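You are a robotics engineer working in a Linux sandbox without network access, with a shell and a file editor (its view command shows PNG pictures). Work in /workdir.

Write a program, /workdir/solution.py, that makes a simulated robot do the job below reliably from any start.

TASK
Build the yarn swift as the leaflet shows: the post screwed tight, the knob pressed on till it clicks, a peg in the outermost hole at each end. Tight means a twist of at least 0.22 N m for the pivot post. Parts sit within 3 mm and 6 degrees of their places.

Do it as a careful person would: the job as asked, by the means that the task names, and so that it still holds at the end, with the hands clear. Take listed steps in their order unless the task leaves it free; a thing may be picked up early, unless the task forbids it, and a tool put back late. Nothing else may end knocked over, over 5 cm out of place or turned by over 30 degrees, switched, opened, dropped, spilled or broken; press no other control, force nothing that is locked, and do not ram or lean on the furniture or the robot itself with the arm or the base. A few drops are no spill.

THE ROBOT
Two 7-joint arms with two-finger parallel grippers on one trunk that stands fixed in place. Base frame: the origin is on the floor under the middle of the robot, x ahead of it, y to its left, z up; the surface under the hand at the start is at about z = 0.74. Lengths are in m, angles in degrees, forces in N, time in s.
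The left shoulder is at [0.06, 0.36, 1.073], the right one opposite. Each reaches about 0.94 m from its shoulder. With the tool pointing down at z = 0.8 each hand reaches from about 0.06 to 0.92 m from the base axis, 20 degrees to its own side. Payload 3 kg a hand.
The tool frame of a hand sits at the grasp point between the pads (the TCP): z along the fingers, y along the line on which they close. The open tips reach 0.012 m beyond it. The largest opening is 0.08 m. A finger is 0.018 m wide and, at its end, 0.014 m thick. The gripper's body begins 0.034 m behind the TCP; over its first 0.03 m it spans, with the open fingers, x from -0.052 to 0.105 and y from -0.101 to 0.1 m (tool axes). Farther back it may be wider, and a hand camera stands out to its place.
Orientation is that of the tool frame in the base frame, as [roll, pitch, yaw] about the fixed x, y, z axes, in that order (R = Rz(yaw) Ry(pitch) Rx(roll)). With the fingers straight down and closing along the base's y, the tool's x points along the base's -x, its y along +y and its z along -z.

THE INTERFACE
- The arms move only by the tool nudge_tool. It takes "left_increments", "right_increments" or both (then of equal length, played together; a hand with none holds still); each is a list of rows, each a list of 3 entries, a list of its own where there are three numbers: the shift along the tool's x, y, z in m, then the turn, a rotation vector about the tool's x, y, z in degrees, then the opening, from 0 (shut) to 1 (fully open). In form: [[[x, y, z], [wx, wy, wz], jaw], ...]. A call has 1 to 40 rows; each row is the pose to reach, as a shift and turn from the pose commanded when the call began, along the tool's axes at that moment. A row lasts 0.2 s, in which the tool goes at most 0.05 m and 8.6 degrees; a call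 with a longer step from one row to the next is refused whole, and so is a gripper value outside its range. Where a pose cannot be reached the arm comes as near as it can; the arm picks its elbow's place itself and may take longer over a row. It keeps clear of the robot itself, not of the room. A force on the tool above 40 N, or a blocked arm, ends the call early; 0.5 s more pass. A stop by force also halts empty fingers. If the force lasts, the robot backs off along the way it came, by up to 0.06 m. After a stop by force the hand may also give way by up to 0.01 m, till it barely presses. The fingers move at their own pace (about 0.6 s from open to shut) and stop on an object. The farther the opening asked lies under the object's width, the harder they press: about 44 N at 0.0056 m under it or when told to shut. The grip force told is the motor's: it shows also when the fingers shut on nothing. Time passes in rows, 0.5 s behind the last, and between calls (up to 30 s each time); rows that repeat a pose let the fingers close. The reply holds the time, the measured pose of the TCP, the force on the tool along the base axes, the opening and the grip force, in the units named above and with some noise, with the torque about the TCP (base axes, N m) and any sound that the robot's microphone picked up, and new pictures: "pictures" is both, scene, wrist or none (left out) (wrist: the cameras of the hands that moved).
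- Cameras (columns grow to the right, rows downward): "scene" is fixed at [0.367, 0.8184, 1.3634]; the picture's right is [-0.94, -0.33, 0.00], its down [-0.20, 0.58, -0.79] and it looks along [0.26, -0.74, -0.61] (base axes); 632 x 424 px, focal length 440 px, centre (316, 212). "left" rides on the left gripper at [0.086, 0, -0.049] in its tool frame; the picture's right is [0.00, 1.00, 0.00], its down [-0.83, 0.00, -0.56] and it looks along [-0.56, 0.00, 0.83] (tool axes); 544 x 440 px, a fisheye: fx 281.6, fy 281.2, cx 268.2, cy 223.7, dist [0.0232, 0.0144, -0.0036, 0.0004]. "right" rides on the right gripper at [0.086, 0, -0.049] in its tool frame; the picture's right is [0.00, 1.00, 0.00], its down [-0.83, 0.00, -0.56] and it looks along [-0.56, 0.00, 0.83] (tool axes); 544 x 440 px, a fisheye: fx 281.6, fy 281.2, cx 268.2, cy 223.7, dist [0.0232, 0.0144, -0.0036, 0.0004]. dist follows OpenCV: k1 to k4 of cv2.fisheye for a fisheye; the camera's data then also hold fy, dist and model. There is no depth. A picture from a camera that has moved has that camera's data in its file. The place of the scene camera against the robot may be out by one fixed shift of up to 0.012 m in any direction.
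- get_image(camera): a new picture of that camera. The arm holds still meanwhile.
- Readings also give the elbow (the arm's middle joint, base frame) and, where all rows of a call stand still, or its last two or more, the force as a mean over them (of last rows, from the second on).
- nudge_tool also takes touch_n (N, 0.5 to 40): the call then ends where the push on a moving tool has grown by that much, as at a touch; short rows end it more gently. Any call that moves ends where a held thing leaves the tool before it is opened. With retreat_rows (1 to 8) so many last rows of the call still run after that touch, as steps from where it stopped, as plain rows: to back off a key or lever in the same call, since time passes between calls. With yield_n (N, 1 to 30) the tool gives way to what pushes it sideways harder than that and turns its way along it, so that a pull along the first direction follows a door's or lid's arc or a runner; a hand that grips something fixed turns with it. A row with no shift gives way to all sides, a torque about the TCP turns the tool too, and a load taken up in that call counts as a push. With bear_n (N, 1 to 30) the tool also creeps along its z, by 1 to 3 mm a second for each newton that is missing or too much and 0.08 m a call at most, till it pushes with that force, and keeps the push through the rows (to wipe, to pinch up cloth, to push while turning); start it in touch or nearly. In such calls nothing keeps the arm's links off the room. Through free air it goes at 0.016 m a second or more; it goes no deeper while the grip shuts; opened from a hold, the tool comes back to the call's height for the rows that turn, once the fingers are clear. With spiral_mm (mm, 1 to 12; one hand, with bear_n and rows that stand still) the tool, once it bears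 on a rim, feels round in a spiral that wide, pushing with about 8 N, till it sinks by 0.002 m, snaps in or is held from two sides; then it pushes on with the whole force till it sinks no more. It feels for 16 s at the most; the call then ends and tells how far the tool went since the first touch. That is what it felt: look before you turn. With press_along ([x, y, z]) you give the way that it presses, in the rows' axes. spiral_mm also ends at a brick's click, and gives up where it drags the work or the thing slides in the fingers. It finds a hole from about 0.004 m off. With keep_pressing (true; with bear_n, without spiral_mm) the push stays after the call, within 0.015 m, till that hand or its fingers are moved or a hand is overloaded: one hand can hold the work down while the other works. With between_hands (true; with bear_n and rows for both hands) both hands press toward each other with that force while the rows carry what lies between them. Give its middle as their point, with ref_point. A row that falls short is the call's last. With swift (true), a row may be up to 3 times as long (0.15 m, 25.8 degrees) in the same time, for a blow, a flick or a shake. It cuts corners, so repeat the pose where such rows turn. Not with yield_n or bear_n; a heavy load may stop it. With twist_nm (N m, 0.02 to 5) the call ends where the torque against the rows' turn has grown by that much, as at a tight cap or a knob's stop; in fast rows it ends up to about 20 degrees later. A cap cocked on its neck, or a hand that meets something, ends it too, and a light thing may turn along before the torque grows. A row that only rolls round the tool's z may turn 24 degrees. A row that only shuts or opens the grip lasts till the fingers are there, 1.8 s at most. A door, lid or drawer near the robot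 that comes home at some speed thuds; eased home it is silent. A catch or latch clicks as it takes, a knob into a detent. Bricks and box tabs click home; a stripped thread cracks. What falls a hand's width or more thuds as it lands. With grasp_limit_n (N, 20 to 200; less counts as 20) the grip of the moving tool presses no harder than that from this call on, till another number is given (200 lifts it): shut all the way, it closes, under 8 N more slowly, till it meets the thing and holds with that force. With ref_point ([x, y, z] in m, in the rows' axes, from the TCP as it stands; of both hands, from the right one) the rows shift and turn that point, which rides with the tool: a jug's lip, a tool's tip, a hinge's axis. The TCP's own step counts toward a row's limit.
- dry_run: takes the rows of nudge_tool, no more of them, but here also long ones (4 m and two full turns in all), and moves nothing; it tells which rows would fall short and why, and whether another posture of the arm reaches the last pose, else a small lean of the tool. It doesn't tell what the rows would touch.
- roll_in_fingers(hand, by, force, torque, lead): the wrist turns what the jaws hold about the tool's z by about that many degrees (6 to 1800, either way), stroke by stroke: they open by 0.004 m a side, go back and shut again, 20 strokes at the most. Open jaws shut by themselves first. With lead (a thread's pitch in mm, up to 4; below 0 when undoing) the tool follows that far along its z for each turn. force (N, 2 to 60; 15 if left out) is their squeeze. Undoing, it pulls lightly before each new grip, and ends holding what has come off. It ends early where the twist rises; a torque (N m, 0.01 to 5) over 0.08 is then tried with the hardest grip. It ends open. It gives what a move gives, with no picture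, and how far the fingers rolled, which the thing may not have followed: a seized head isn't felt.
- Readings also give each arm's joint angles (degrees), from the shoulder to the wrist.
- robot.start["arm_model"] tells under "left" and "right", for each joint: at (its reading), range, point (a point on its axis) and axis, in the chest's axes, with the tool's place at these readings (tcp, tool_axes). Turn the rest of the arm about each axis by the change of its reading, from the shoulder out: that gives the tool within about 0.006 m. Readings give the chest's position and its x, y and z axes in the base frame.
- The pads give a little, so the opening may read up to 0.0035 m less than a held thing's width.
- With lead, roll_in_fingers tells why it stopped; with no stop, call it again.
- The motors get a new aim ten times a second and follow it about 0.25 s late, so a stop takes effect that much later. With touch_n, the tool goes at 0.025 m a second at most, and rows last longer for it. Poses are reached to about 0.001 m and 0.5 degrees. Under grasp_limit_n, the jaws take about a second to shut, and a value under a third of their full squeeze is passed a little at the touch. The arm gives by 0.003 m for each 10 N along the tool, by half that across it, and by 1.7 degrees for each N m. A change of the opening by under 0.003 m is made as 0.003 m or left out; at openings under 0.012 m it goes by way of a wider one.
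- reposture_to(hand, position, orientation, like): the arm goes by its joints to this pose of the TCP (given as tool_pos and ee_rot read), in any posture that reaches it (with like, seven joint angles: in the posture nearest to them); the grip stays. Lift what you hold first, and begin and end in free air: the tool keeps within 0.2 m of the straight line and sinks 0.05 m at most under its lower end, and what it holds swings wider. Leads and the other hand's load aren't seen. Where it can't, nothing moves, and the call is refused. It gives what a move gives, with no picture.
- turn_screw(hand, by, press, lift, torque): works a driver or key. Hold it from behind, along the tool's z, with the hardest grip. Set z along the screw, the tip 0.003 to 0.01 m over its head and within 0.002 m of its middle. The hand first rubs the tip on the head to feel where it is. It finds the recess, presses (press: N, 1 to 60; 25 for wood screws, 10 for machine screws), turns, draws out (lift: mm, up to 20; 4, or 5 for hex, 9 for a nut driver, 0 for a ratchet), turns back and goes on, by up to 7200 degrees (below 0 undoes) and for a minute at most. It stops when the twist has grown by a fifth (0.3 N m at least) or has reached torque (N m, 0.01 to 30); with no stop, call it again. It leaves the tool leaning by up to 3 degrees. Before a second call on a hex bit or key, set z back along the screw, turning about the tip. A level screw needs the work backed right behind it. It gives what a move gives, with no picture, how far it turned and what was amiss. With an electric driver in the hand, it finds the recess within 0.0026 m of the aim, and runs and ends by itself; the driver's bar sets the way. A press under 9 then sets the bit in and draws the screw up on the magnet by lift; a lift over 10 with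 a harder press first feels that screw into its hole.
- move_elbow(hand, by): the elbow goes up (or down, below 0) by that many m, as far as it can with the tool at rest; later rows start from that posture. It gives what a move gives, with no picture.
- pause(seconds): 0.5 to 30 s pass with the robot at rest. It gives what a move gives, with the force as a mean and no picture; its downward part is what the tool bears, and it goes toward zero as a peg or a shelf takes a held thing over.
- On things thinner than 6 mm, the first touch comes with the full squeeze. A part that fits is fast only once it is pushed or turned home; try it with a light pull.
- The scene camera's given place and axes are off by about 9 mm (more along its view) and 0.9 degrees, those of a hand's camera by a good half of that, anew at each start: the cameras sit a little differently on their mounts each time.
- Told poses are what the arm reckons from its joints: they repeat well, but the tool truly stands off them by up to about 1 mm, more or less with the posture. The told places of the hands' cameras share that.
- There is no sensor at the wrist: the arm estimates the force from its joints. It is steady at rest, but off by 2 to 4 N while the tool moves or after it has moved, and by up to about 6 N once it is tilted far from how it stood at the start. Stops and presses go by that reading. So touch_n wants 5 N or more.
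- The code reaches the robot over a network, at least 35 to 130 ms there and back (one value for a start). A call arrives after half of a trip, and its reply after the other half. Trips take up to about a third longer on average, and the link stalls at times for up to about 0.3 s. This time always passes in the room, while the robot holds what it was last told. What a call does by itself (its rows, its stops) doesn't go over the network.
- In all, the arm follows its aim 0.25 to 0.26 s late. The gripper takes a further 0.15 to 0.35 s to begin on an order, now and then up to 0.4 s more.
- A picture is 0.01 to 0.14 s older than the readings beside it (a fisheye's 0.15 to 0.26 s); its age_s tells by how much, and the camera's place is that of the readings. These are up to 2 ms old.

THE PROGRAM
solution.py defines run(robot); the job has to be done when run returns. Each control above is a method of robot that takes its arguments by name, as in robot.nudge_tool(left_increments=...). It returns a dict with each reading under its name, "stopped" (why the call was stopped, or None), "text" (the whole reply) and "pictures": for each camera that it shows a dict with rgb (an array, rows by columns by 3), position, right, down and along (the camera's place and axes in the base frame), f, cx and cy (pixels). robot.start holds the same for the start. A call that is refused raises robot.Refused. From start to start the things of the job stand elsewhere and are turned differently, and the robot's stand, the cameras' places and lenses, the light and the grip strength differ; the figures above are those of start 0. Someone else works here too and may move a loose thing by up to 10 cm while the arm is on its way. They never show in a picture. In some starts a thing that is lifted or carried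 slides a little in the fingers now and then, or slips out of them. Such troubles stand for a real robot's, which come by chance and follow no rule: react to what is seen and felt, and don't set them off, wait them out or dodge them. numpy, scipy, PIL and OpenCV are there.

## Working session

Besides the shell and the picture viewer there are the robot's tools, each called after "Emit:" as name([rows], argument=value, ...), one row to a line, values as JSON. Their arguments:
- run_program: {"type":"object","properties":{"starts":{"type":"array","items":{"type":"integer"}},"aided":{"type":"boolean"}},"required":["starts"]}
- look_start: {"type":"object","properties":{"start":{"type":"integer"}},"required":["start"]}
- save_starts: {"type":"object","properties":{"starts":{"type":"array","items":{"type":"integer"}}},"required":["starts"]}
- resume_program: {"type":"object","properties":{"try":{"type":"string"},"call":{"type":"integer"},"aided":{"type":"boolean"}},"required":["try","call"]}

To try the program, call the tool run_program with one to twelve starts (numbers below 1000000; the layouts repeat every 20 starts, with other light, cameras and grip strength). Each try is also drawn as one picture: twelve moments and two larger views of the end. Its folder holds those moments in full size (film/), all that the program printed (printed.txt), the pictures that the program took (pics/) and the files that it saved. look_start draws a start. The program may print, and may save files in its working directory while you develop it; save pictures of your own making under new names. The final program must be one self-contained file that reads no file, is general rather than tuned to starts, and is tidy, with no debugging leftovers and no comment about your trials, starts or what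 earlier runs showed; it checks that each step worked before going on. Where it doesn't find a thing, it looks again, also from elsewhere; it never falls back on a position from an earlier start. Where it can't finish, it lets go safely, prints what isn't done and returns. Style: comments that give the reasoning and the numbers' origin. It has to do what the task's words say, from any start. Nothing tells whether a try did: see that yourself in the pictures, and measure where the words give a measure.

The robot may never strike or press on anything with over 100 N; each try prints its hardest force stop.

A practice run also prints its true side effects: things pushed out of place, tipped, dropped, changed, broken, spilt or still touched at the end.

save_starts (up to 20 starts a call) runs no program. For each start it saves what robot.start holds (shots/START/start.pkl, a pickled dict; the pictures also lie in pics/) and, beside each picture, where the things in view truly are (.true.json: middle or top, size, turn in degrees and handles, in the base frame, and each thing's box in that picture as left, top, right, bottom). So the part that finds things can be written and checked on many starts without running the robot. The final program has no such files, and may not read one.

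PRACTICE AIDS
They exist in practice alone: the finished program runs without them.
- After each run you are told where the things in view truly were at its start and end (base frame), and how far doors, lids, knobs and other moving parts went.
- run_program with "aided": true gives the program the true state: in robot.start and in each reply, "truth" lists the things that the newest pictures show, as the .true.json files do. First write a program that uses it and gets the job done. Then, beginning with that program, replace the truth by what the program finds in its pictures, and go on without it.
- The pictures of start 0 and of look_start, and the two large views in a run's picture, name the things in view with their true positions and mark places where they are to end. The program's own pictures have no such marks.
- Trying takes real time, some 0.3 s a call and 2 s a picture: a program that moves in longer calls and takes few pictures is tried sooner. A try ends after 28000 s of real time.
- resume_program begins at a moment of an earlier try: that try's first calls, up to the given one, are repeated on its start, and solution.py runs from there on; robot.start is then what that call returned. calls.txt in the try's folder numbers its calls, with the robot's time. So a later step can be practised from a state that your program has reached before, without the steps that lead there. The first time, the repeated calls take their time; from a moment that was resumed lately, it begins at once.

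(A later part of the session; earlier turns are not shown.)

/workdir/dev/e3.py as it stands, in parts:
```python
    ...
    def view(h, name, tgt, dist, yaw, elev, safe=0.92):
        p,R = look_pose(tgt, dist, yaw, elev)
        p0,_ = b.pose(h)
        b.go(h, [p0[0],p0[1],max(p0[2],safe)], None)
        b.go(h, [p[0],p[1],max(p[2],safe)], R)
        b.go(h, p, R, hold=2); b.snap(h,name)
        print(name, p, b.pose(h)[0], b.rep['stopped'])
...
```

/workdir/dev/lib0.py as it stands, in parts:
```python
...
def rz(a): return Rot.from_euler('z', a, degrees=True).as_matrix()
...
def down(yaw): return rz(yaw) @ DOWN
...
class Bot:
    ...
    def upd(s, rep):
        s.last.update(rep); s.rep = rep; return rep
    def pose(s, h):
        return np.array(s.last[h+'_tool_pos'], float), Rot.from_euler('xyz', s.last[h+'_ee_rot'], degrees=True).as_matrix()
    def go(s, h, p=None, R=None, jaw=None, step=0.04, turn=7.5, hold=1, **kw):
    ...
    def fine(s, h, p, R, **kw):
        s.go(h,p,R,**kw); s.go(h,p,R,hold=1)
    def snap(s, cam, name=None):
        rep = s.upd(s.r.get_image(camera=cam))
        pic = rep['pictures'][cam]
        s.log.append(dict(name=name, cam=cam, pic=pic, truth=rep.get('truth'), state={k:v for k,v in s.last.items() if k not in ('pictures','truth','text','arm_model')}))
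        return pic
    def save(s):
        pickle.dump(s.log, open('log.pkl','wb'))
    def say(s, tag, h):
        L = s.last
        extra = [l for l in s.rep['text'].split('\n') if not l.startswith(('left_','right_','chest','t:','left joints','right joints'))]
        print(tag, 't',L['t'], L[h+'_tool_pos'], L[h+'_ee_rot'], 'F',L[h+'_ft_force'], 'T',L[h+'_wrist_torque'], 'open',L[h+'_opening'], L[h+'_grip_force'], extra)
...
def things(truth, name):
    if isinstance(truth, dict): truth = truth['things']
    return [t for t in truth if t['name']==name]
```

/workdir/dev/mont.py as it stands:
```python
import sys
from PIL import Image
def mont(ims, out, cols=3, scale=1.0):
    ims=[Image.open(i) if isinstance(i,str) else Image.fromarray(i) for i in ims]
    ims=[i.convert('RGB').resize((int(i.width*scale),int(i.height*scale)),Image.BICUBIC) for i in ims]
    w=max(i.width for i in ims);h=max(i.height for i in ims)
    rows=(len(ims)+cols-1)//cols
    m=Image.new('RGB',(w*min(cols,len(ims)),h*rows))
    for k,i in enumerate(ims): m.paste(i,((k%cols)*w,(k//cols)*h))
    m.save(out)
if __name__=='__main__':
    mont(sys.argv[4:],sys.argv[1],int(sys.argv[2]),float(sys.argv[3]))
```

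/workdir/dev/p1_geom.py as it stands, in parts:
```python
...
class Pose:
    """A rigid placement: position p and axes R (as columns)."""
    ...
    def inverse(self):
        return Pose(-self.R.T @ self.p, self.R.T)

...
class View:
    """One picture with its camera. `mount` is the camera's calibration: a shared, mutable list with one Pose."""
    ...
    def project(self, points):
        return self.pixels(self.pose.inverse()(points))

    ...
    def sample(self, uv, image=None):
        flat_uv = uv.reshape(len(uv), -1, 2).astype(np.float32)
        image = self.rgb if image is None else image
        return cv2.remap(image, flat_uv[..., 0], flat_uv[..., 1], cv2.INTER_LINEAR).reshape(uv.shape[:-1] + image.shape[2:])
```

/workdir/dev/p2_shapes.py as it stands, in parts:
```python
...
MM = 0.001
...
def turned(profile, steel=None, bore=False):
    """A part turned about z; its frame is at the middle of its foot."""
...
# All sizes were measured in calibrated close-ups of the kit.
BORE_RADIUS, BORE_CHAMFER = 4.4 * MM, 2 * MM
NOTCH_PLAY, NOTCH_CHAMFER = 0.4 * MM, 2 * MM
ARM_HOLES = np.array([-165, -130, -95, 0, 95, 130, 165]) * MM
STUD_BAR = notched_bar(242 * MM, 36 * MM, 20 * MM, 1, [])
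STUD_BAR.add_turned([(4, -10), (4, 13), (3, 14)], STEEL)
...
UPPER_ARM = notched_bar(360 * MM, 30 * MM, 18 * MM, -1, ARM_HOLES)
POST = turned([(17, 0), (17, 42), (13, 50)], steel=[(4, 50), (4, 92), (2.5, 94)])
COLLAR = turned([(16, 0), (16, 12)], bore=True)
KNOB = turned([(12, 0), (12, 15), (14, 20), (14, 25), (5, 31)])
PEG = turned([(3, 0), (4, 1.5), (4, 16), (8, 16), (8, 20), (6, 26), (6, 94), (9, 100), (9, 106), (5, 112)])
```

View /workdir/v/a.png

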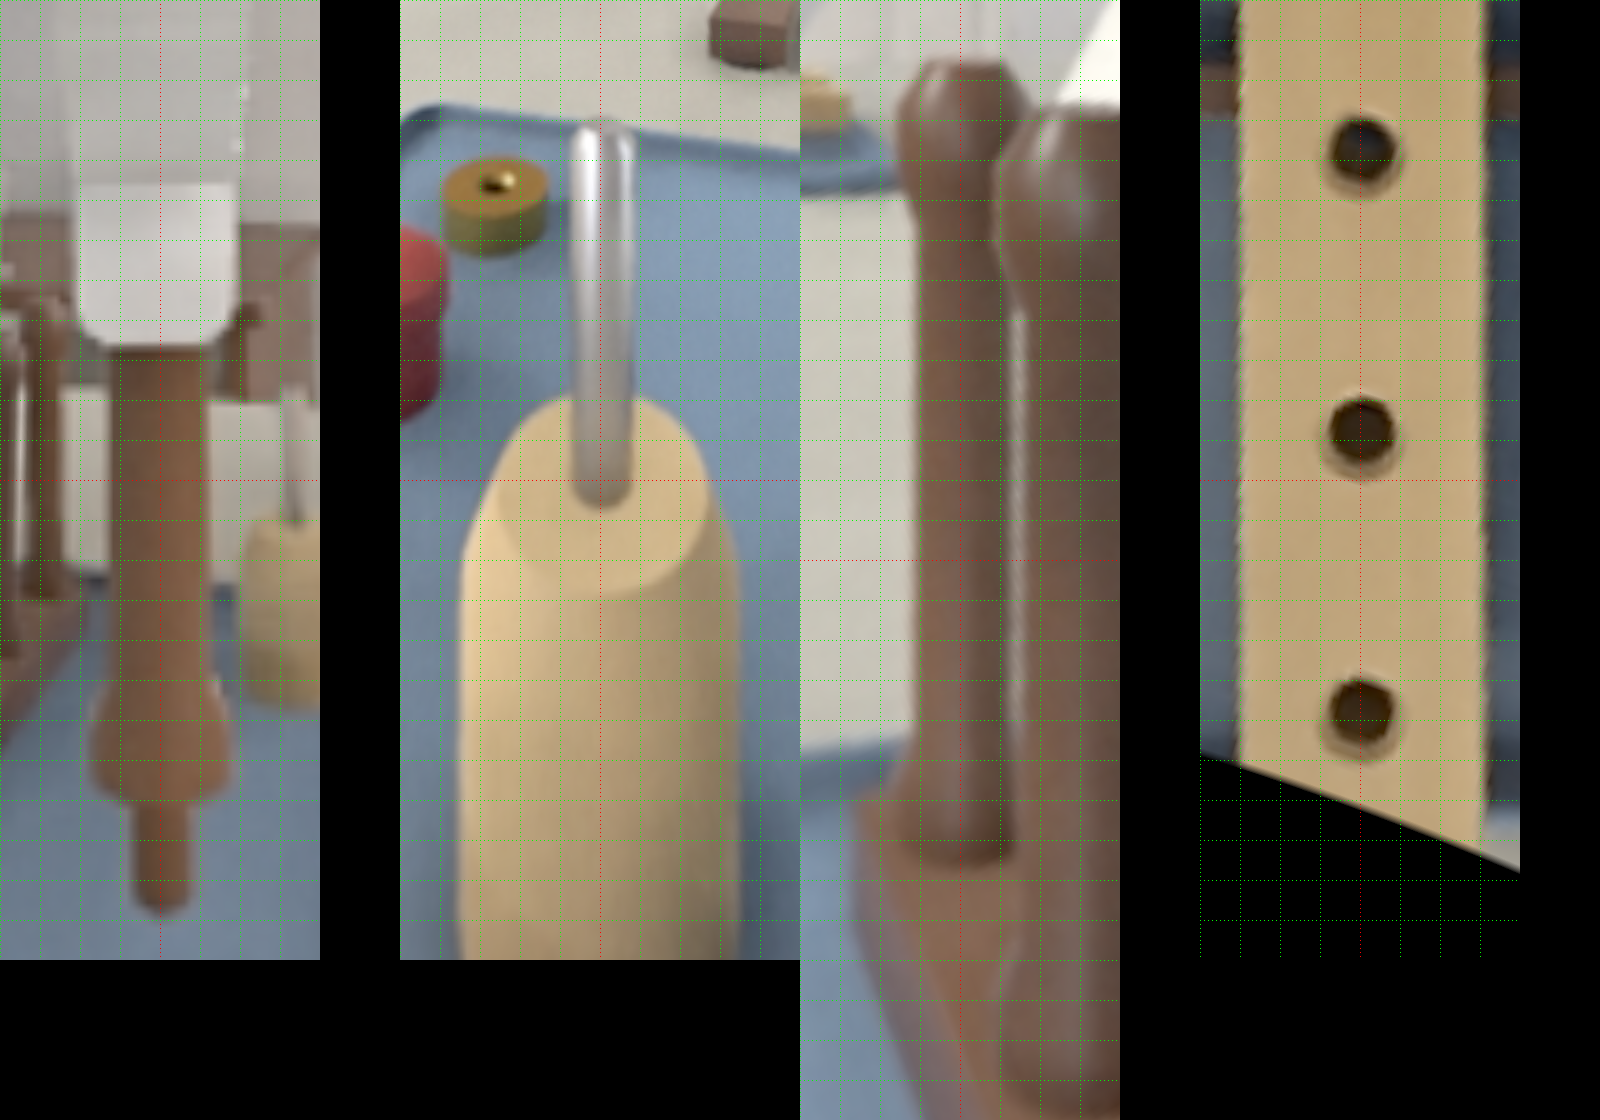

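View /workdir/v/b.png

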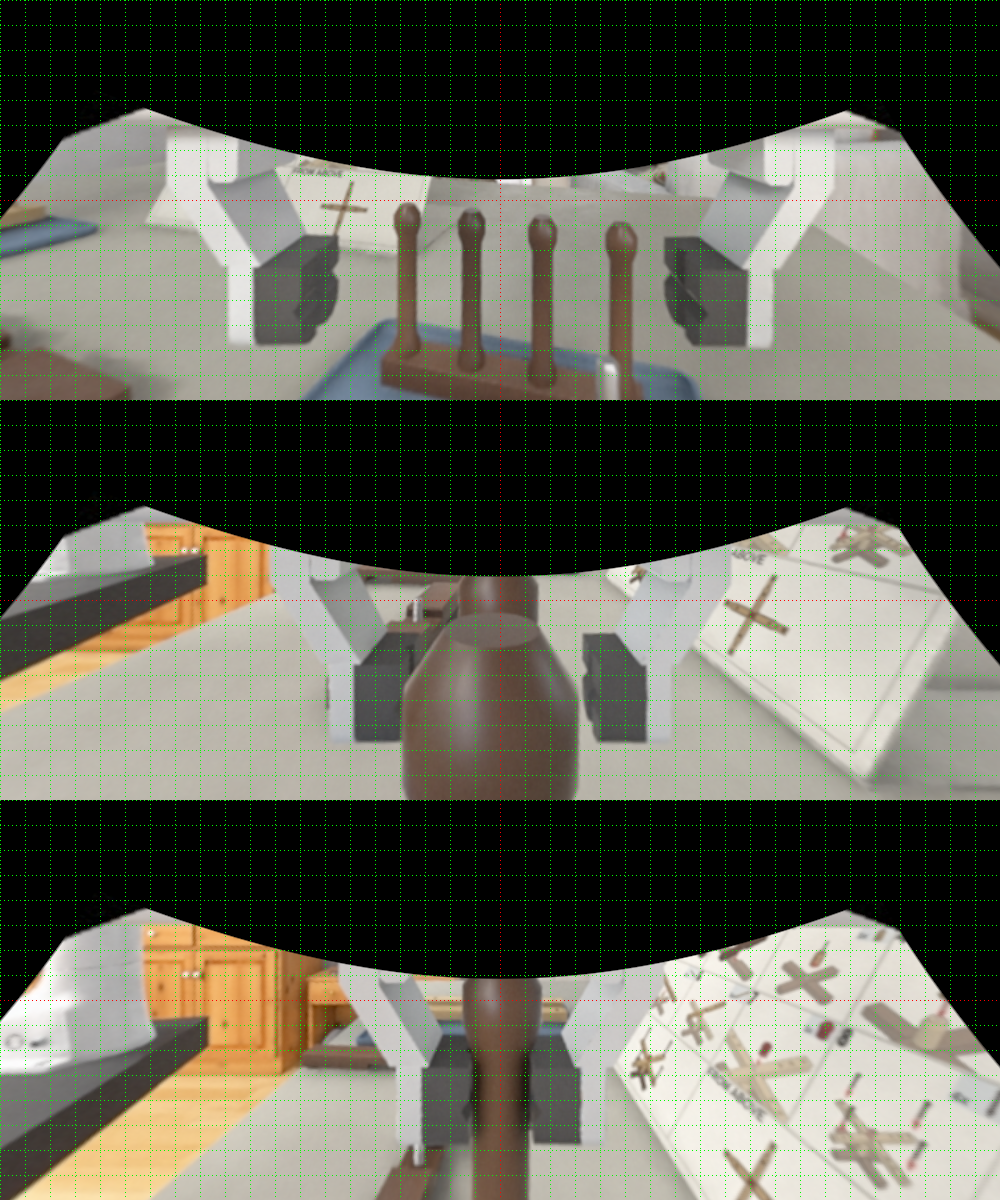

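```bash
cd /workdir; python3 - <<'EOF'
s=open('dev/p2_shapes.py').read()
s=s.replace("242 * MM","240 * MM").replace("4.4 * MM, 2 * MM","4.2 * MM, 1.5 * MM")
s=s.replace("POST = turned([(17, 0), (17, 42), (13, 50)], steel=[(4, 50), (4, 92), (2.5, 94)])","POST = turned([(17, 0), (17, 40), (13, 50)], steel=[(3.9, 50), (3.9, 92), (2.4, 94)])")
s=s.replace("[(12, 0), (12, 15), (14, 20), (14, 25), (5, 31)]","[(11.7, 0), (11.7, 15), (13.7, 20), (13.5, 25), (5, 31)]")
s=s.replace("[(3, 0), (4, 1.5), (4, 16), (8, 16), (8, 20), (6, 26), (6, 94), (9, 100), (9, 106), (5, 112)]","[(2.4, 0), (3.9, 1.5), (3.9, 16), (8.8, 16), (8.8, 20), (6.25, 28), (6.25, 92), (8.8, 100), (8.7, 105), (5.3, 112)]")
open('dev/p2_shapes.py','w').write(s)
EOF
cat > dev/e4.py <<'EOF'
def run(robot):
    b = Bot(robot)
    T = robot.start['truth']
    c = lambda n,k=0: np.array(things(T,n)[k]['centre'])
    ya = lambda n,k=0: things(T,n)[k]['yaw']
    def show(h,*names):
        b.snap(h); 
        for n in names: print('   ',[(t['centre'],t['yaw'],t['tilt'],t['foot_top_z']) for t in things(b.rep['truth'],n)])
    S = c('studded foot bar')*[1,1,0]; sy = ya('studded foot bar')
    up = lambda z: np.array([0,0,z])
    # cross foot
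    y = ya('cross foot'); R = down(y); g = c('cross foot')*[1,1,0] + rz(y)[:,0]*0.033
    b.go('left', g+up(0.85), R, jaw=0.75); b.fine('left', g+up(0.7555), R); b.go('left', jaw=0, hold=4); b.say('grip','left')
    b.go('left', g+up(0.80), R); show('left','cross foot')
    y = sy+90; R = down(y); g = S + rz(y)[:,0]*0.033
    b.go('left', g+up(0.80), R); b.fine('left', g+up(0.795), R); show('left','cross foot'); b.say('hover','left')
    b.go('left', g+up(0.753), R, touch_n=8); b.say('down','left'); show('left','cross foot','studded foot bar')
    b.go('left', jaw=0.7, hold=3); b.go('left', g+up(0.9), R); show('left','cross foot','studded foot bar')
    b.go('left', [0.5,0.3,0.95], down(0))
    # post
    R = down(0); g = c('pivot post')*[1,1,0]
    b.go('right', g+up(0.9), R, jaw=0.4); b.fine('right', g+up(0.745+0.068), R); b.go('right', jaw=0, hold=4); b.say('grip','right')
    b.go('right', g+up(0.95), R); show('right','pivot post')
    b.go('right', S+up(0.95), R); b.fine('right', S+up(0.78+0.068), R); show('right','pivot post'); b.say('hover','right')
    b.go('right', S+up(0.763+0.068), R, touch_n=6, step=0.002); b.say('down','right'); show('right','pivot post','studded foot bar')
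    for k in range(3):
        b.upd(robot.roll_in_fingers(hand='right', by=720, force=30, torque=0.3, lead=1.25)); b.say('roll','right'); show('right','pivot post','studded foot bar')
    b.save()
EOF
cat dev/lib0.py dev/e4.py > solution.py
```

```text
(no output)
```

Emit:
run_program(starts=[5], aided=true)

```text
start 5: the program ran to its end; ended at 184 s after 34 calls; force stops 0; side effects: none; picture: runs/007_start5/film.png
truly, at the start (base frame, m): studded foot bar middle [0.568, -0.068, 0.758], turned -110.0 degrees; cross foot middle [0.527, 0.163, 0.751], turned -20.0 degrees; bearing collar middle [0.429, -0.306, 0.751], turned -105.0 degrees; notched arm middle [0.709, 0.375, 0.762], turned -17.0 degrees; notched arm middle [0.689, 0.31, 0.762], turned -17.0 degrees; yarn peg middle [0.576, -0.338, 0.803], turned -105.0 degrees; yarn peg middle [0.564, -0.382, 0.803], turned -105.0 degrees; yarn peg middle [0.552, -0.425, 0.803], turned -105.0 degrees; yarn peg middle [0.541, -0.469, 0.803], turned -105.0 degrees; pivot post middle [0.46, -0.439, 0.792], turned -105.0 degrees; axle knob middle [0.413, -0.364, 0.76], turned -105.0 degrees; blue peg tray middle [0.481, -0.383, 0.751], turned -105.0 degrees; blue arm tray middle [0.687, 0.306, 0.746], turned -107.0 degrees; yarn swift leaflet middle [0.903, -0.118, 0.873], turned -105.0 degrees
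truly, at the end (base frame, m): studded foot bar middle [0.565, -0.076, 0.758], turned 178.0 degrees; cross foot middle [0.565, -0.076, 0.752], turned -91.0 degrees; bearing collar middle [0.429, -0.306, 0.751], turned -105.0 degrees; notched arm middle [0.709, 0.375, 0.762], turned -17.0 degrees; notched arm middle [0.689, 0.31, 0.762], turned -17.0 degrees; yarn peg middle [0.576, -0.338, 0.803], turned -105.0 degrees; yarn peg middle [0.564, -0.382, 0.803], turned -105.0 degrees; yarn peg middle [0.552, -0.425, 0.803], turned -105.0 degrees; yarn peg middle [0.541, -0.469, 0.803], turned -105.0 degrees; pivot post middle [0.565, -0.076, 0.81], turned -176.0 degrees; axle knob middle [0.413, -0.364, 0.76], turned -105.0 degrees; blue arm tray middle [0.687, 0.306, 0.746], turned -107.0 degrees; blue peg tray middle [0.481, -0.383, 0.751], turned -105.0 degrees; yarn swift leaflet middle [0.903, -0.118, 0.873], turned -105.0 degrees
5578, 0.1517, 0.7549] [179.8, 0.3, 160.4] F [-0.7, 0.3, 0.3] T [-0.04, -0.31, 0.0] open 0.0361 34.2 []
    [([0.527, 0.162, 0.797], -20.0, 0, [0.785, 0.81])]
    [([0.568, -0.068, 0.792], -20.0, 0, [0.779, 0.804])]
hover t 12.6 [0.5988, -0.0789, 0.7946] [180.0, -0.1, 159.9] F [0.1, -0.7, 0.2] T [-0.05, -0.17, 0.04] open 0.0361 34.0 ['taken']
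down t 15.2 [0.5994, -0.0794, 0.7548] [-179.8, 0.2, 160.3] F [0.3, 0.3, 3.0] T [-0.1, -0.03, -0.13] open 0.0361 33.9 []
    [([0.569, -0.069, 0.752], -20.0, 0, [0.74, 0.763])]
    [([0.569, -0.069, 0.759], -110.0, 0, [0.74, 0.777])]
    [([0.569, -0.069, 0.752], -20.0, 0, [0.74, 0.763])]
    [([0.569, -0.069, 0.758], -110.0, 0, [0.74, 0.777])]
grip t 28.6 [0.46, -0.4393, 0.8131] [179.9, 0.2, -179.8] F [2.5, -0.6, 3.0] T [-0.17, 0.09, 0.09] open 0.0076 34.8 []
    [([0.46, -0.439, 0.929], -105.0, 0, [0.882, 0.976])]
    [([0.569, -0.069, 0.827], -105.0, 0, [0.78, 0.874])]
hover t 35.6 [0.5679, -0.0687, 0.8476] [-180.0, -0.1, -179.8] F [0.0, -0.9, 0.7] T [-0.24, -0.16, 0.06] open 0.0076 34.0 ['taken']
STOP stopped in row 9 (right hand): the force on the tool changed by as much as was asked; the commanded pose now lies on the row's line, as far along as the tool got
down t 38.2 [0.5675, -0.0681, 0.8359] [179.9, 0.1, 179.8] F [0.3, 0.0, 1.1] T [-0.26, -0.08, -0.05] open 0.0076 33.8 ["stopped in row 9 (right hand): the force on the tool changed by as much as was asked; the commanded pose now lies on the row's line, as far along as the tool got"]
    [([0.568, -0.069, 0.815], -105.0, 0, [0.768, 0.862])]
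    [([0.568, -0.069, 0.759], -110.0, 0, [0.74, 0.777])]
roll t 98.9 [0.5669, -0.0715, 0.8329] [-179.7, 0.4, 178.8] F [0.5, -0.1, 2.1] T [-0.26, 0.03, -0.17] open 0.015 0.1 ['fingers rolled: 720.0', 'strokes: 8']
    [([0.567, -0.072, 0.812], -145.0, 0, [0.765, 0.859])]
    [([0.567, -0.072, 0.758], -118.0, 0, [0.74, 0.777])]
roll t 159.2 [0.5658, -0.073, 0.8308] [-179.3, 0.8, 178.0] F [1.8, 0.2, 3.5] T [-0.32, 0.27, 0.11] open 0.0147 0.1 ['fingers rolled: 720.0', 'strokes: 8']
    [([0.563, -0.073, 0.81], -136.0, 0, [0.763, 0.857])]
    [([0.563, -0.073, 0.758], -144.0, 0, [0.74, 0.777])]
roll t 184.1 [0.565, -0.0746, 0.8302] [-179.5, -0.4, -130.7] F [0.9, -0.2, 1.8] T [-0.22, 0.01, -0.16] open 0.0147 0.0 ['fingers rolled: 114.0', 'strokes: 4', 'stopped: it turns too hard, or the strokes slip, at about 0.19 N m']
    [([0.565, -0.076, 0.81], -176.0, 0, [0.763, 0.857])]
    [([0.565, -0.076, 0.758], 178.0, 0, [0.74, 0.777])]
```

```bash
cd /workdir; cat runs/007_start5/calls.txt | tail -12; ls -l --time-style=full-iso runs/007_start5 runs/007_start5/pics | awk '{print $7,$9}' | sort | sed -n '1,8p;$p'; cat > dev/e5.py <<'EOF'
def run(robot):
    b = Bot(robot); h='right'
    def show(h,*names):
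        b.snap(h); 
        print('   ',[(t['centre'],t['yaw'],t['tilt']) for n in names for t in things(b.rep['truth'],n)])
    b.say('start',h) if hasattr(b,'rep') else None
    b.go(h, jaw=0, hold=5); b.say('grip',h); show(h,'pivot post','studded foot bar')
    row=lambda a:[[0,0,0],[0,0,a],0]
    b.upd(robot.nudge_tool(right_increments=[row(0)]*8, bear_n=12, keep_pressing=True)); print(b.rep['text'])
    for k in range(14):
        b.upd(robot.nudge_tool(right_increments=[row(1),row(2),row(3),row(3),row(3)], bear_n=12, keep_pressing=True)); b.say('turn',h); show(h,'pivot post','studded foot bar')
    for k in range(12):
        b.upd(robot.nudge_tool(right_increments=[row(-1),row(-2),row(-3),row(-3),row(-3)], bear_n=12, keep_pressing=True)); b.say('back',h); show(h,'pivot post','studded foot bar')
EOF
cat dev/lib0.py dev/e5.py > solution.py
```

```text
23 33.2 s nudge_tool
24 34.6 s nudge_tool
25 35.6 s nudge_tool
26 35.8 s get_image
27 38.2 s nudge_tool
28 38.4 s get_image
29 98.9 s roll_in_fingers
30 99.0 s get_image
31 159.2 s roll_in_fingers
32 159.3 s get_image
33 184.1 s roll_in_fingers
34 184.2 s get_image
 
 
 
 
 
00:00:00.000000000 000_left.json
00:00:00.000000000 000_left.png
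00:00:00.000000000 000_right.json
17:33:36.038800089 film
```

Emit:
resume_program(try="007_start5", call=32, aided=true)

```text
start 5: the program ran to its end; ended at 210 s after 55 calls; force stops 0; side effects: ys post is still touched; picture: runs/008_start5/film.png
truly, at the start (base frame, m): studded foot bar middle [0.568, -0.068, 0.758], turned -110.0 degrees; cross foot middle [0.527, 0.163, 0.751], turned -20.0 degrees; bearing collar middle [0.429, -0.306, 0.751], turned -105.0 degrees; notched arm middle [0.709, 0.375, 0.762], turned -17.0 degrees; notched arm middle [0.689, 0.31, 0.762], turned -17.0 degrees; yarn peg middle [0.576, -0.338, 0.803], turned -105.0 degrees; yarn peg middle [0.564, -0.382, 0.803], turned -105.0 degrees; yarn peg middle [0.552, -0.425, 0.803], turned -105.0 degrees; yarn peg middle [0.541, -0.469, 0.803], turned -105.0 degrees; pivot post middle [0.46, -0.439, 0.792], turned -105.0 degrees; axle knob middle [0.413, -0.364, 0.76], turned -105.0 degrees; blue peg tray middle [0.481, -0.383, 0.751], turned -105.0 degrees; blue arm tray middle [0.687, 0.306, 0.746], turned -107.0 degrees; yarn swift leaflet middle [0.903, -0.118, 0.873], turned -105.0 degrees
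truly, at the end (base frame, m): studded foot bar middle [0.563, -0.071, 0.758], turned -144.0 degrees; cross foot middle [0.563, -0.071, 0.752], turned -53.0 degrees; bearing collar middle [0.429, -0.306, 0.751], turned -105.0 degrees; notched arm middle [0.709, 0.375, 0.762], turned -17.0 degrees; notched arm middle [0.689, 0.31, 0.762], turned -17.0 degrees; yarn peg middle [0.576, -0.338, 0.803], turned -105.0 degrees; yarn peg middle [0.564, -0.382, 0.803], turned -105.0 degrees; yarn peg middle [0.552, -0.425, 0.803], turned -105.0 degrees; yarn peg middle [0.541, -0.469, 0.803], turned -105.0 degrees; pivot post middle [0.563, -0.071, 0.81], turned -120.0 degrees; blue arm tray middle [0.687, 0.306, 0.746], turned -107.0 degrees; yarn swift leaflet middle [0.903, -0.118, 0.873], turned -105.0 degrees; blue peg tray middle [0.481, -0.383, 0.751], turned -105.0 degrees
0.01] open 0.0074 33.4 []
    [([0.563, -0.071, 0.81], -139.0, 0), ([0.563, -0.071, 0.759], -144.0, 0)]
back t 190.5 [0.5671, -0.0745, 0.8303] [179.7, 1.2, 138.9] F [-1.2, -4.4, 11.7] T [-0.12, -0.13, -0.1] open 0.0074 33.7 []
    [([0.563, -0.071, 0.81], -139.0, 0), ([0.563, -0.071, 0.759], -144.0, 0)]
back t 192.3 [0.5673, -0.0742, 0.8302] [179.7, 1.2, 141.9] F [-2.7, -5.6, 13.8] T [-0.17, -0.13, 0.05] open 0.0074 34.2 []
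    [([0.563, -0.071, 0.81], -139.0, 0), ([0.563, -0.071, 0.759], -144.0, 0)]
back t 194.1 [0.567, -0.0738, 0.8301] [179.7, 1.2, 144.9] F [-1.6, -4.2, 11.6] T [0.09, -0.16, 0.13] open 0.0074 34.4 []
    [([0.563, -0.071, 0.81], -139.0, 0), ([0.563, -0.071, 0.759], -144.0, 0)]
back t 195.9 [0.5671, -0.0735, 0.83] [179.8, 1.3, 147.8] F [-1.9, -4.8, 11.5] T [0.29, -0.14, -0.12] open 0.0074 34.0 []
    [([0.563, -0.071, 0.81], -139.0, 0), ([0.563, -0.071, 0.759], -144.0, 0)]
back t 197.7 [0.5673, -0.0733, 0.83] [179.9, 1.1, 150.6] F [-1.3, -4.4, 12.0] T [0.28, -0.01, -0.12] open 0.0076 33.9 []
    [([0.563, -0.071, 0.81], -139.0, 0), ([0.563, -0.071, 0.758], -144.0, 0)]
back t 199.4 [0.5674, -0.073, 0.8301] [-180.0, 1.3, 153.8] F [1.6, -3.8, 10.8] T [0.1, -0.06, -0.11] open 0.0076 33.9 []
    [([0.563, -0.071, 0.81], -137.0, 0), ([0.563, -0.071, 0.759], -144.0, 0)]
back t 201.2 [0.5675, -0.0728, 0.8301] [180.0, 1.2, 156.5] F [1.3, -4.5, 12.8] T [0.13, -0.05, -0.11] open 0.0076 34.2 []
    [([0.563, -0.071, 0.81], -135.0, 0), ([0.563, -0.071, 0.759], -144.0, 0)]
back t 203.0 [0.5677, -0.0725, 0.8301] [180.0, 1.2, 159.6] F [0.9, -2.8, 11.8] T [0.21, -0.08, -0.07] open 0.0076 33.5 []
    [([0.563, -0.071, 0.81], -132.0, 0), ([0.563, -0.071, 0.758], -144.0, 0)]
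back t 204.8 [0.568, -0.0722, 0.8302] [180.0, 1.1, 162.8] F [0.3, -2.0, 11.9] T [0.19, -0.12, -0.12] open 0.0076 34.9 []
    [([0.563, -0.071, 0.81], -129.0, 0), ([0.563, -0.071, 0.758], -144.0, 0)]
back t 206.6 [0.5681, -0.072, 0.8302] [-180.0, 1.1, 165.7] F [0.5, -2.0, 12.5] T [0.2, -0.08, -0.16] open 0.0076 33.8 []
    [([0.563, -0.071, 0.81], -126.0, 0), ([0.563, -0.071, 0.758], -144.0, 0)]
back t 208.3 [0.5681, -0.0717, 0.8302] [-180.0, 1.0, 168.9] F [1.6, 1.0, 12.0] T [0.17, -0.04, -0.19] open 0.0074 34.2 []
    [([0.563, -0.071, 0.81], -123.0, 0), ([0.563, -0.071, 0.758], -144.0, 0)]
back t 210.1 [0.5682, -0.0714, 0.8302] [-179.7, 1.0, 171.8] F [1.6, 0.8, 12.1] T [0.23, -0.12, -0.08] open 0.0074 33.8 []
    [([0.563, -0.071, 0.81], -120.0, 0), ([0.563, -0.071, 0.758], -144.0, 0)]
```

```bash
cd /workdir; head -70 runs/008_start5/printed.txt | cut -c1-200 | grep -v '^left'
```

```text
grip t 161.4 [0.5658, -0.0733, 0.8307] [-179.4, 0.8, 178.1] F [1.9, -0.2, 3.5] T [-0.27, 0.28, 0.16] open 0.0076 34.2 []
    [([0.563, -0.073, 0.81], -136.0, 0), ([0.563, -0.073, 0.759], -144.0, 0)]
t: 163.8
right_tool_pos: [0.5659, -0.0733, 0.8306]
right_ee_rot: [-179.5, 0.8, 178.2]
right_ft_force: [-1.2, -2.3, 11.9]
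right_mean force: [-1.07, -2.17, 11.53]
right_still pressing with: 12
right_wrist_torque: [-0.26, 0.33, 0.18]
right_opening: 0.0076
right_grip_force: 34.1
right_joint angles: [31.6, 27.0, -1.9, 120.7, 0.0, 31.9, 31.7]
right_elbow: [0.246, -0.2491, 1.3169]
right joints allow a turn about the tool's z of: [120.0, -280.0]
chest position: [-0.0002, -0.0001, 1.0731]
chest axes: [[1.0, 0.0, 0.0002], [0.0, 1.0, 0.0], [-0.0002, 0.0, 1.0]]
turn t 165.4 [0.566, -0.0735, 0.8306] [-179.4, 0.9, 175.1] F [-1.6, -1.9, 12.3] T [-0.38, 0.31, 0.11] open 0.0078 34.3 []
    [([0.563, -0.073, 0.81], -138.0, 0), ([0.563, -0.073, 0.758], -144.0, 0)]
turn t 167.2 [0.5661, -0.0737, 0.8306] [-179.5, 1.0, 172.2] F [-1.1, -2.3, 12.0] T [-0.26, 0.27, 0.06] open 0.0078 33.6 []
    [([0.563, -0.073, 0.81], -138.0, 0), ([0.563, -0.073, 0.758], -144.0, 0)]
turn t 169.0 [0.5663, -0.0739, 0.8304] [-179.5, 1.1, 169.1] F [-1.6, -1.5, 11.7] T [-0.4, 0.1, 0.05] open 0.0078 34.9 []
    [([0.563, -0.073, 0.81], -138.0, 0), ([0.563, -0.073, 0.758], -144.0, 0)]
turn t 170.8 [0.5664, -0.0741, 0.8304] [-179.6, 1.2, 165.9] F [-1.8, -3.6, 11.0] T [-0.24, 0.1, 0.06] open 0.0078 35.1 []
    [([0.563, -0.073, 0.81], -138.0, 0), ([0.563, -0.073, 0.759], -144.0, 0)]
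turn t 172.5 [0.5665, -0.0743, 0.8304] [-179.8, 1.2, 163.2] F [-2.4, -4.9, 11.9] T [-0.16, 0.2, 0.07] open 0.0078 33.9 []
    [([0.563, -0.073, 0.81], -138.0, 0), ([0.563, -0.073, 0.759], -144.0, 0)]
turn t 174.4 [0.5664, -0.0746, 0.8304] [-179.8, 1.1, 160.0] F [-0.5, -5.3, 12.7] T [-0.01, 0.21, -0.01] open 0.0078 33.8 []
    [([0.563, -0.073, 0.81], -138.0, 0), ([0.563, -0.073, 0.759], -144.0, 0)]
turn t 176.2 [0.5666, -0.0749, 0.8304] [-179.8, 1.2, 156.8] F [-1.8, -7.9, 13.5] T [-0.02, -0.04, -0.02] open 0.0076 33.6 []
    [([0.563, -0.073, 0.81], -138.0, 0), ([0.563, -0.073, 0.759], -144.0, 0)]
turn t 178.0 [0.5666, -0.0751, 0.8304] [-179.8, 1.3, 154.1] F [-0.4, -7.1, 11.6] T [0.02, 0.1, -0.04] open 0.0076 33.9 []
    [([0.563, -0.073, 0.81], -138.0, 0), ([0.563, -0.073, 0.759], -144.0, 0)]
turn t 179.8 [0.5669, -0.0753, 0.8305] [-179.9, 1.2, 150.9] F [-0.3, -6.2, 12.0] T [-0.3, 0.05, -0.04] open 0.0076 33.9 []
    [([0.563, -0.073, 0.81], -138.0, 0), ([0.563, -0.073, 0.759], -144.0, 0)]
turn t 181.6 [0.5669, -0.0755, 0.8305] [180.0, 1.2, 147.9] F [-1.5, -7.7, 12.0] T [-0.14, -0.02, -0.02] open 0.0076 33.7 []
    [([0.563, -0.073, 0.81], -138.0, 0), ([0.563, -0.073, 0.759], -144.0, 0)]
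turn t 183.4 [0.5667, -0.0755, 0.8305] [179.8, 1.2, 145.0] F [-0.5, -7.5, 12.4] T [0.0, 0.11, 0.08] open 0.0074 34.2 []
    [([0.563, -0.072, 0.81], -138.0, 0), ([0.563, -0.073, 0.759], -144.0, 0)]
turn t 185.2 [0.5672, -0.0745, 0.8303] [179.8, 1.1, 141.9] F [0.0, -4.1, 10.0] T [0.0, -0.05, -0.06] open 0.0074 33.6 []
    [([0.563, -0.071, 0.81], -139.0, 0), ([0.563, -0.071, 0.759], -144.0, 0)]
turn t 186.9 [0.5671, -0.0747, 0.8303] [179.7, 1.3, 139.2] F [-0.9, -6.3, 13.1] T [0.03, 0.09, 0.01] open 0.0074 34.1 []
    [([0.563, -0.071, 0.81], -139.0, 0), ([0.563, -0.071, 0.759], -144.0, 0)]
turn t 188.7 [0.567, -0.0749, 0.8303] [179.6, 1.2, 136.1] F [-0.8, -5.9, 10.7] T [-0.03, 0.04, 0.01] open 0.0074 33.4 []
    [([0.563, -0.071, 0.81], -139.0, 0), ([0.563, -0.071, 0.759], -144.0, 0)]
back t 190.5 [0.5671, -0.0745, 0.8303] [179.7, 1.2, 138.9] F [-1.2, -4.4, 11.7] T [-0.12, -0.13, -0.1] open 0.0074 33.7 []
    [([0.563, -0.071, 0.81], -139.0, 0), ([0.563, -0.071, 0.759], -144.0, 0)]
back t 192.3 [0.5673, -0.0742, 0.8302] [179.7, 1.2, 141.9] F [-2.7, -5.6, 13.8] T [-0.17, -0.13, 0.05] open 0.0074 34.2 []
    [([0.563, -0.071, 0.81], -139.0, 0), ([0.563, -0.071, 0.759], -144.0, 0)]
back t 194.1 [0.567, -0.0738, 0.8301] [179.7, 1.2, 144.9] F [-1.6, -4.2, 11.6] T [0.09, -0.16, 0.13] open 0.0074 34.4 []
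    [([0.563, -0.071, 0.81], -139.0, 0), ([0.563, -0.071, 0.759], -144.0, 0)]
back t 195.9 [0.5671, -0.0735, 0.83] [179.8, 1.3, 147.8] F [-1.9, -4.8, 11.5] T [0.29, -0.14, -0.12] open 0.0074 34.0 []
    [([0.563, -0.071, 0.81], -139.0, 0), ([0.563, -0.071, 0.759], -144.0, 0)]
back t 197.7 [0.5673, -0.0733, 0.83] [179.9, 1.1, 150.6] F [-1.3, -4.4, 12.0] T [0.28, -0.01, -0.12] open 0.0076 33.9 []
    [([0.563, -0.071, 0.81], -139.0, 0), ([0.563, -0.071, 0.758], -144.0, 0)]
back t 199.4 [0.5674, -0.073, 0.8301] [-180.0, 1.3, 153.8] F [1.6, -3.8, 10.8] T [0.1, -0.06, -0.11] open 0.0076 33.9 []
    [([0.563, -0.071, 0.81], -137.0, 0), ([0.563, -0.071, 0.759], -144.0, 0)]
back t 201.2 [0.5675, -0.0728, 0.8301] [180.0, 1.2, 156.5] F [1.3, -4.5, 12.8] T [0.13, -0.05, -0.11] open 0.0076 34.2 []
    [([0.563, -0.071, 0.81], -135.0, 0), ([0.563, -0.071, 0.759], -144.0, 0)]
back t 203.0 [0.5677, -0.0725, 0.8301] [180.0, 1.2, 159.6] F [0.9, -2.8, 11.8] T [0.21, -0.08, -0.07] open 0.0076 33.5 []
    [([0.563, -0.071, 0.81], -132.0, 0), ([0.563, -0.071, 0.758], -144.0, 0)]
back t 204.8 [0.568, -0.0722, 0.8302] [180.0, 1.1, 162.8] F [0.3, -2.0, 11.9] T [0.19, -0.12, -0.12] open 0.0076 34.9 []
```

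```bash
cd /workdir
cat > dev/t2.py <<'EOF'
for f in ('p1_geom','p2_shapes','p3_fit','dbg'): exec(open(f'dev/{f}.py').read())
log=pickle.load(open('runs/006_start5/log.pkl','rb'))
mt,_=pickle.load(open('v/cal5.pkl','rb'))
def plane(view, origin, ex, ey, w, h, res=0.1):
    xs=np.arange(-w/2,w/2,res)*MM; ys=np.arange(h/2,-h/2,-res)*MM
    P=origin+xs[None,:,None]*ex+ys[:,None,None]*ey
    im=view.sample(view.project(P)); im=(255*(np.clip(im,0,255)/255)**1.2).astype(np.uint8).copy()
    for i,x in enumerate(xs):
        if abs(x/MM/10-round(x/MM/10))<res/20: im[::4,i]=(0,255,0) if abs(x)>1e-6 else (255,0,0)
    for i,y in enumerate(ys):
        if abs(y/MM/10-round(y/MM/10))<res/20: im[i,::4]=(0,255,0) if abs(y)>1e-6 else (255,0,0)
    return im
l=log[22]; s=l['state']; v=View(l['pic'],mt['left'])
tool=Pose(s['right_tool_pos'],Rotation.from_euler('xyz',s['right_ee_rot'],degrees=True).as_matrix())
print(tool.inverse()(v.pose.p))
a=[plane(v,tool([0,y,-0.05]),tool.R[:,0],-tool.R[:,2],240,160,0.33333333) for y in (0.1,0.0)]
s=pickle.load(open('shots/14/start.pkl','rb'))['pictures']['scene']['rgb']
s2=pickle.load(open('shots/1/start.pkl','rb'))['pictures']['scene']['rgb']
s3=pickle.load(open('shots/0/start.pkl','rb'))['pictures']['scene']['rgb']
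a+=[cv2.resize(s2[0:120,300:480],(720,480),interpolation=cv2.INTER_CUBIC),cv2.resize(s3[0:140,270:480],(720,480),interpolation=cv2.INTER_CUBIC)]
mont(a,'v/a.png',2)
EOF
python3 dev/t2.py
```

```text
[ 0.0016  0.2233 -0.039 ]
```

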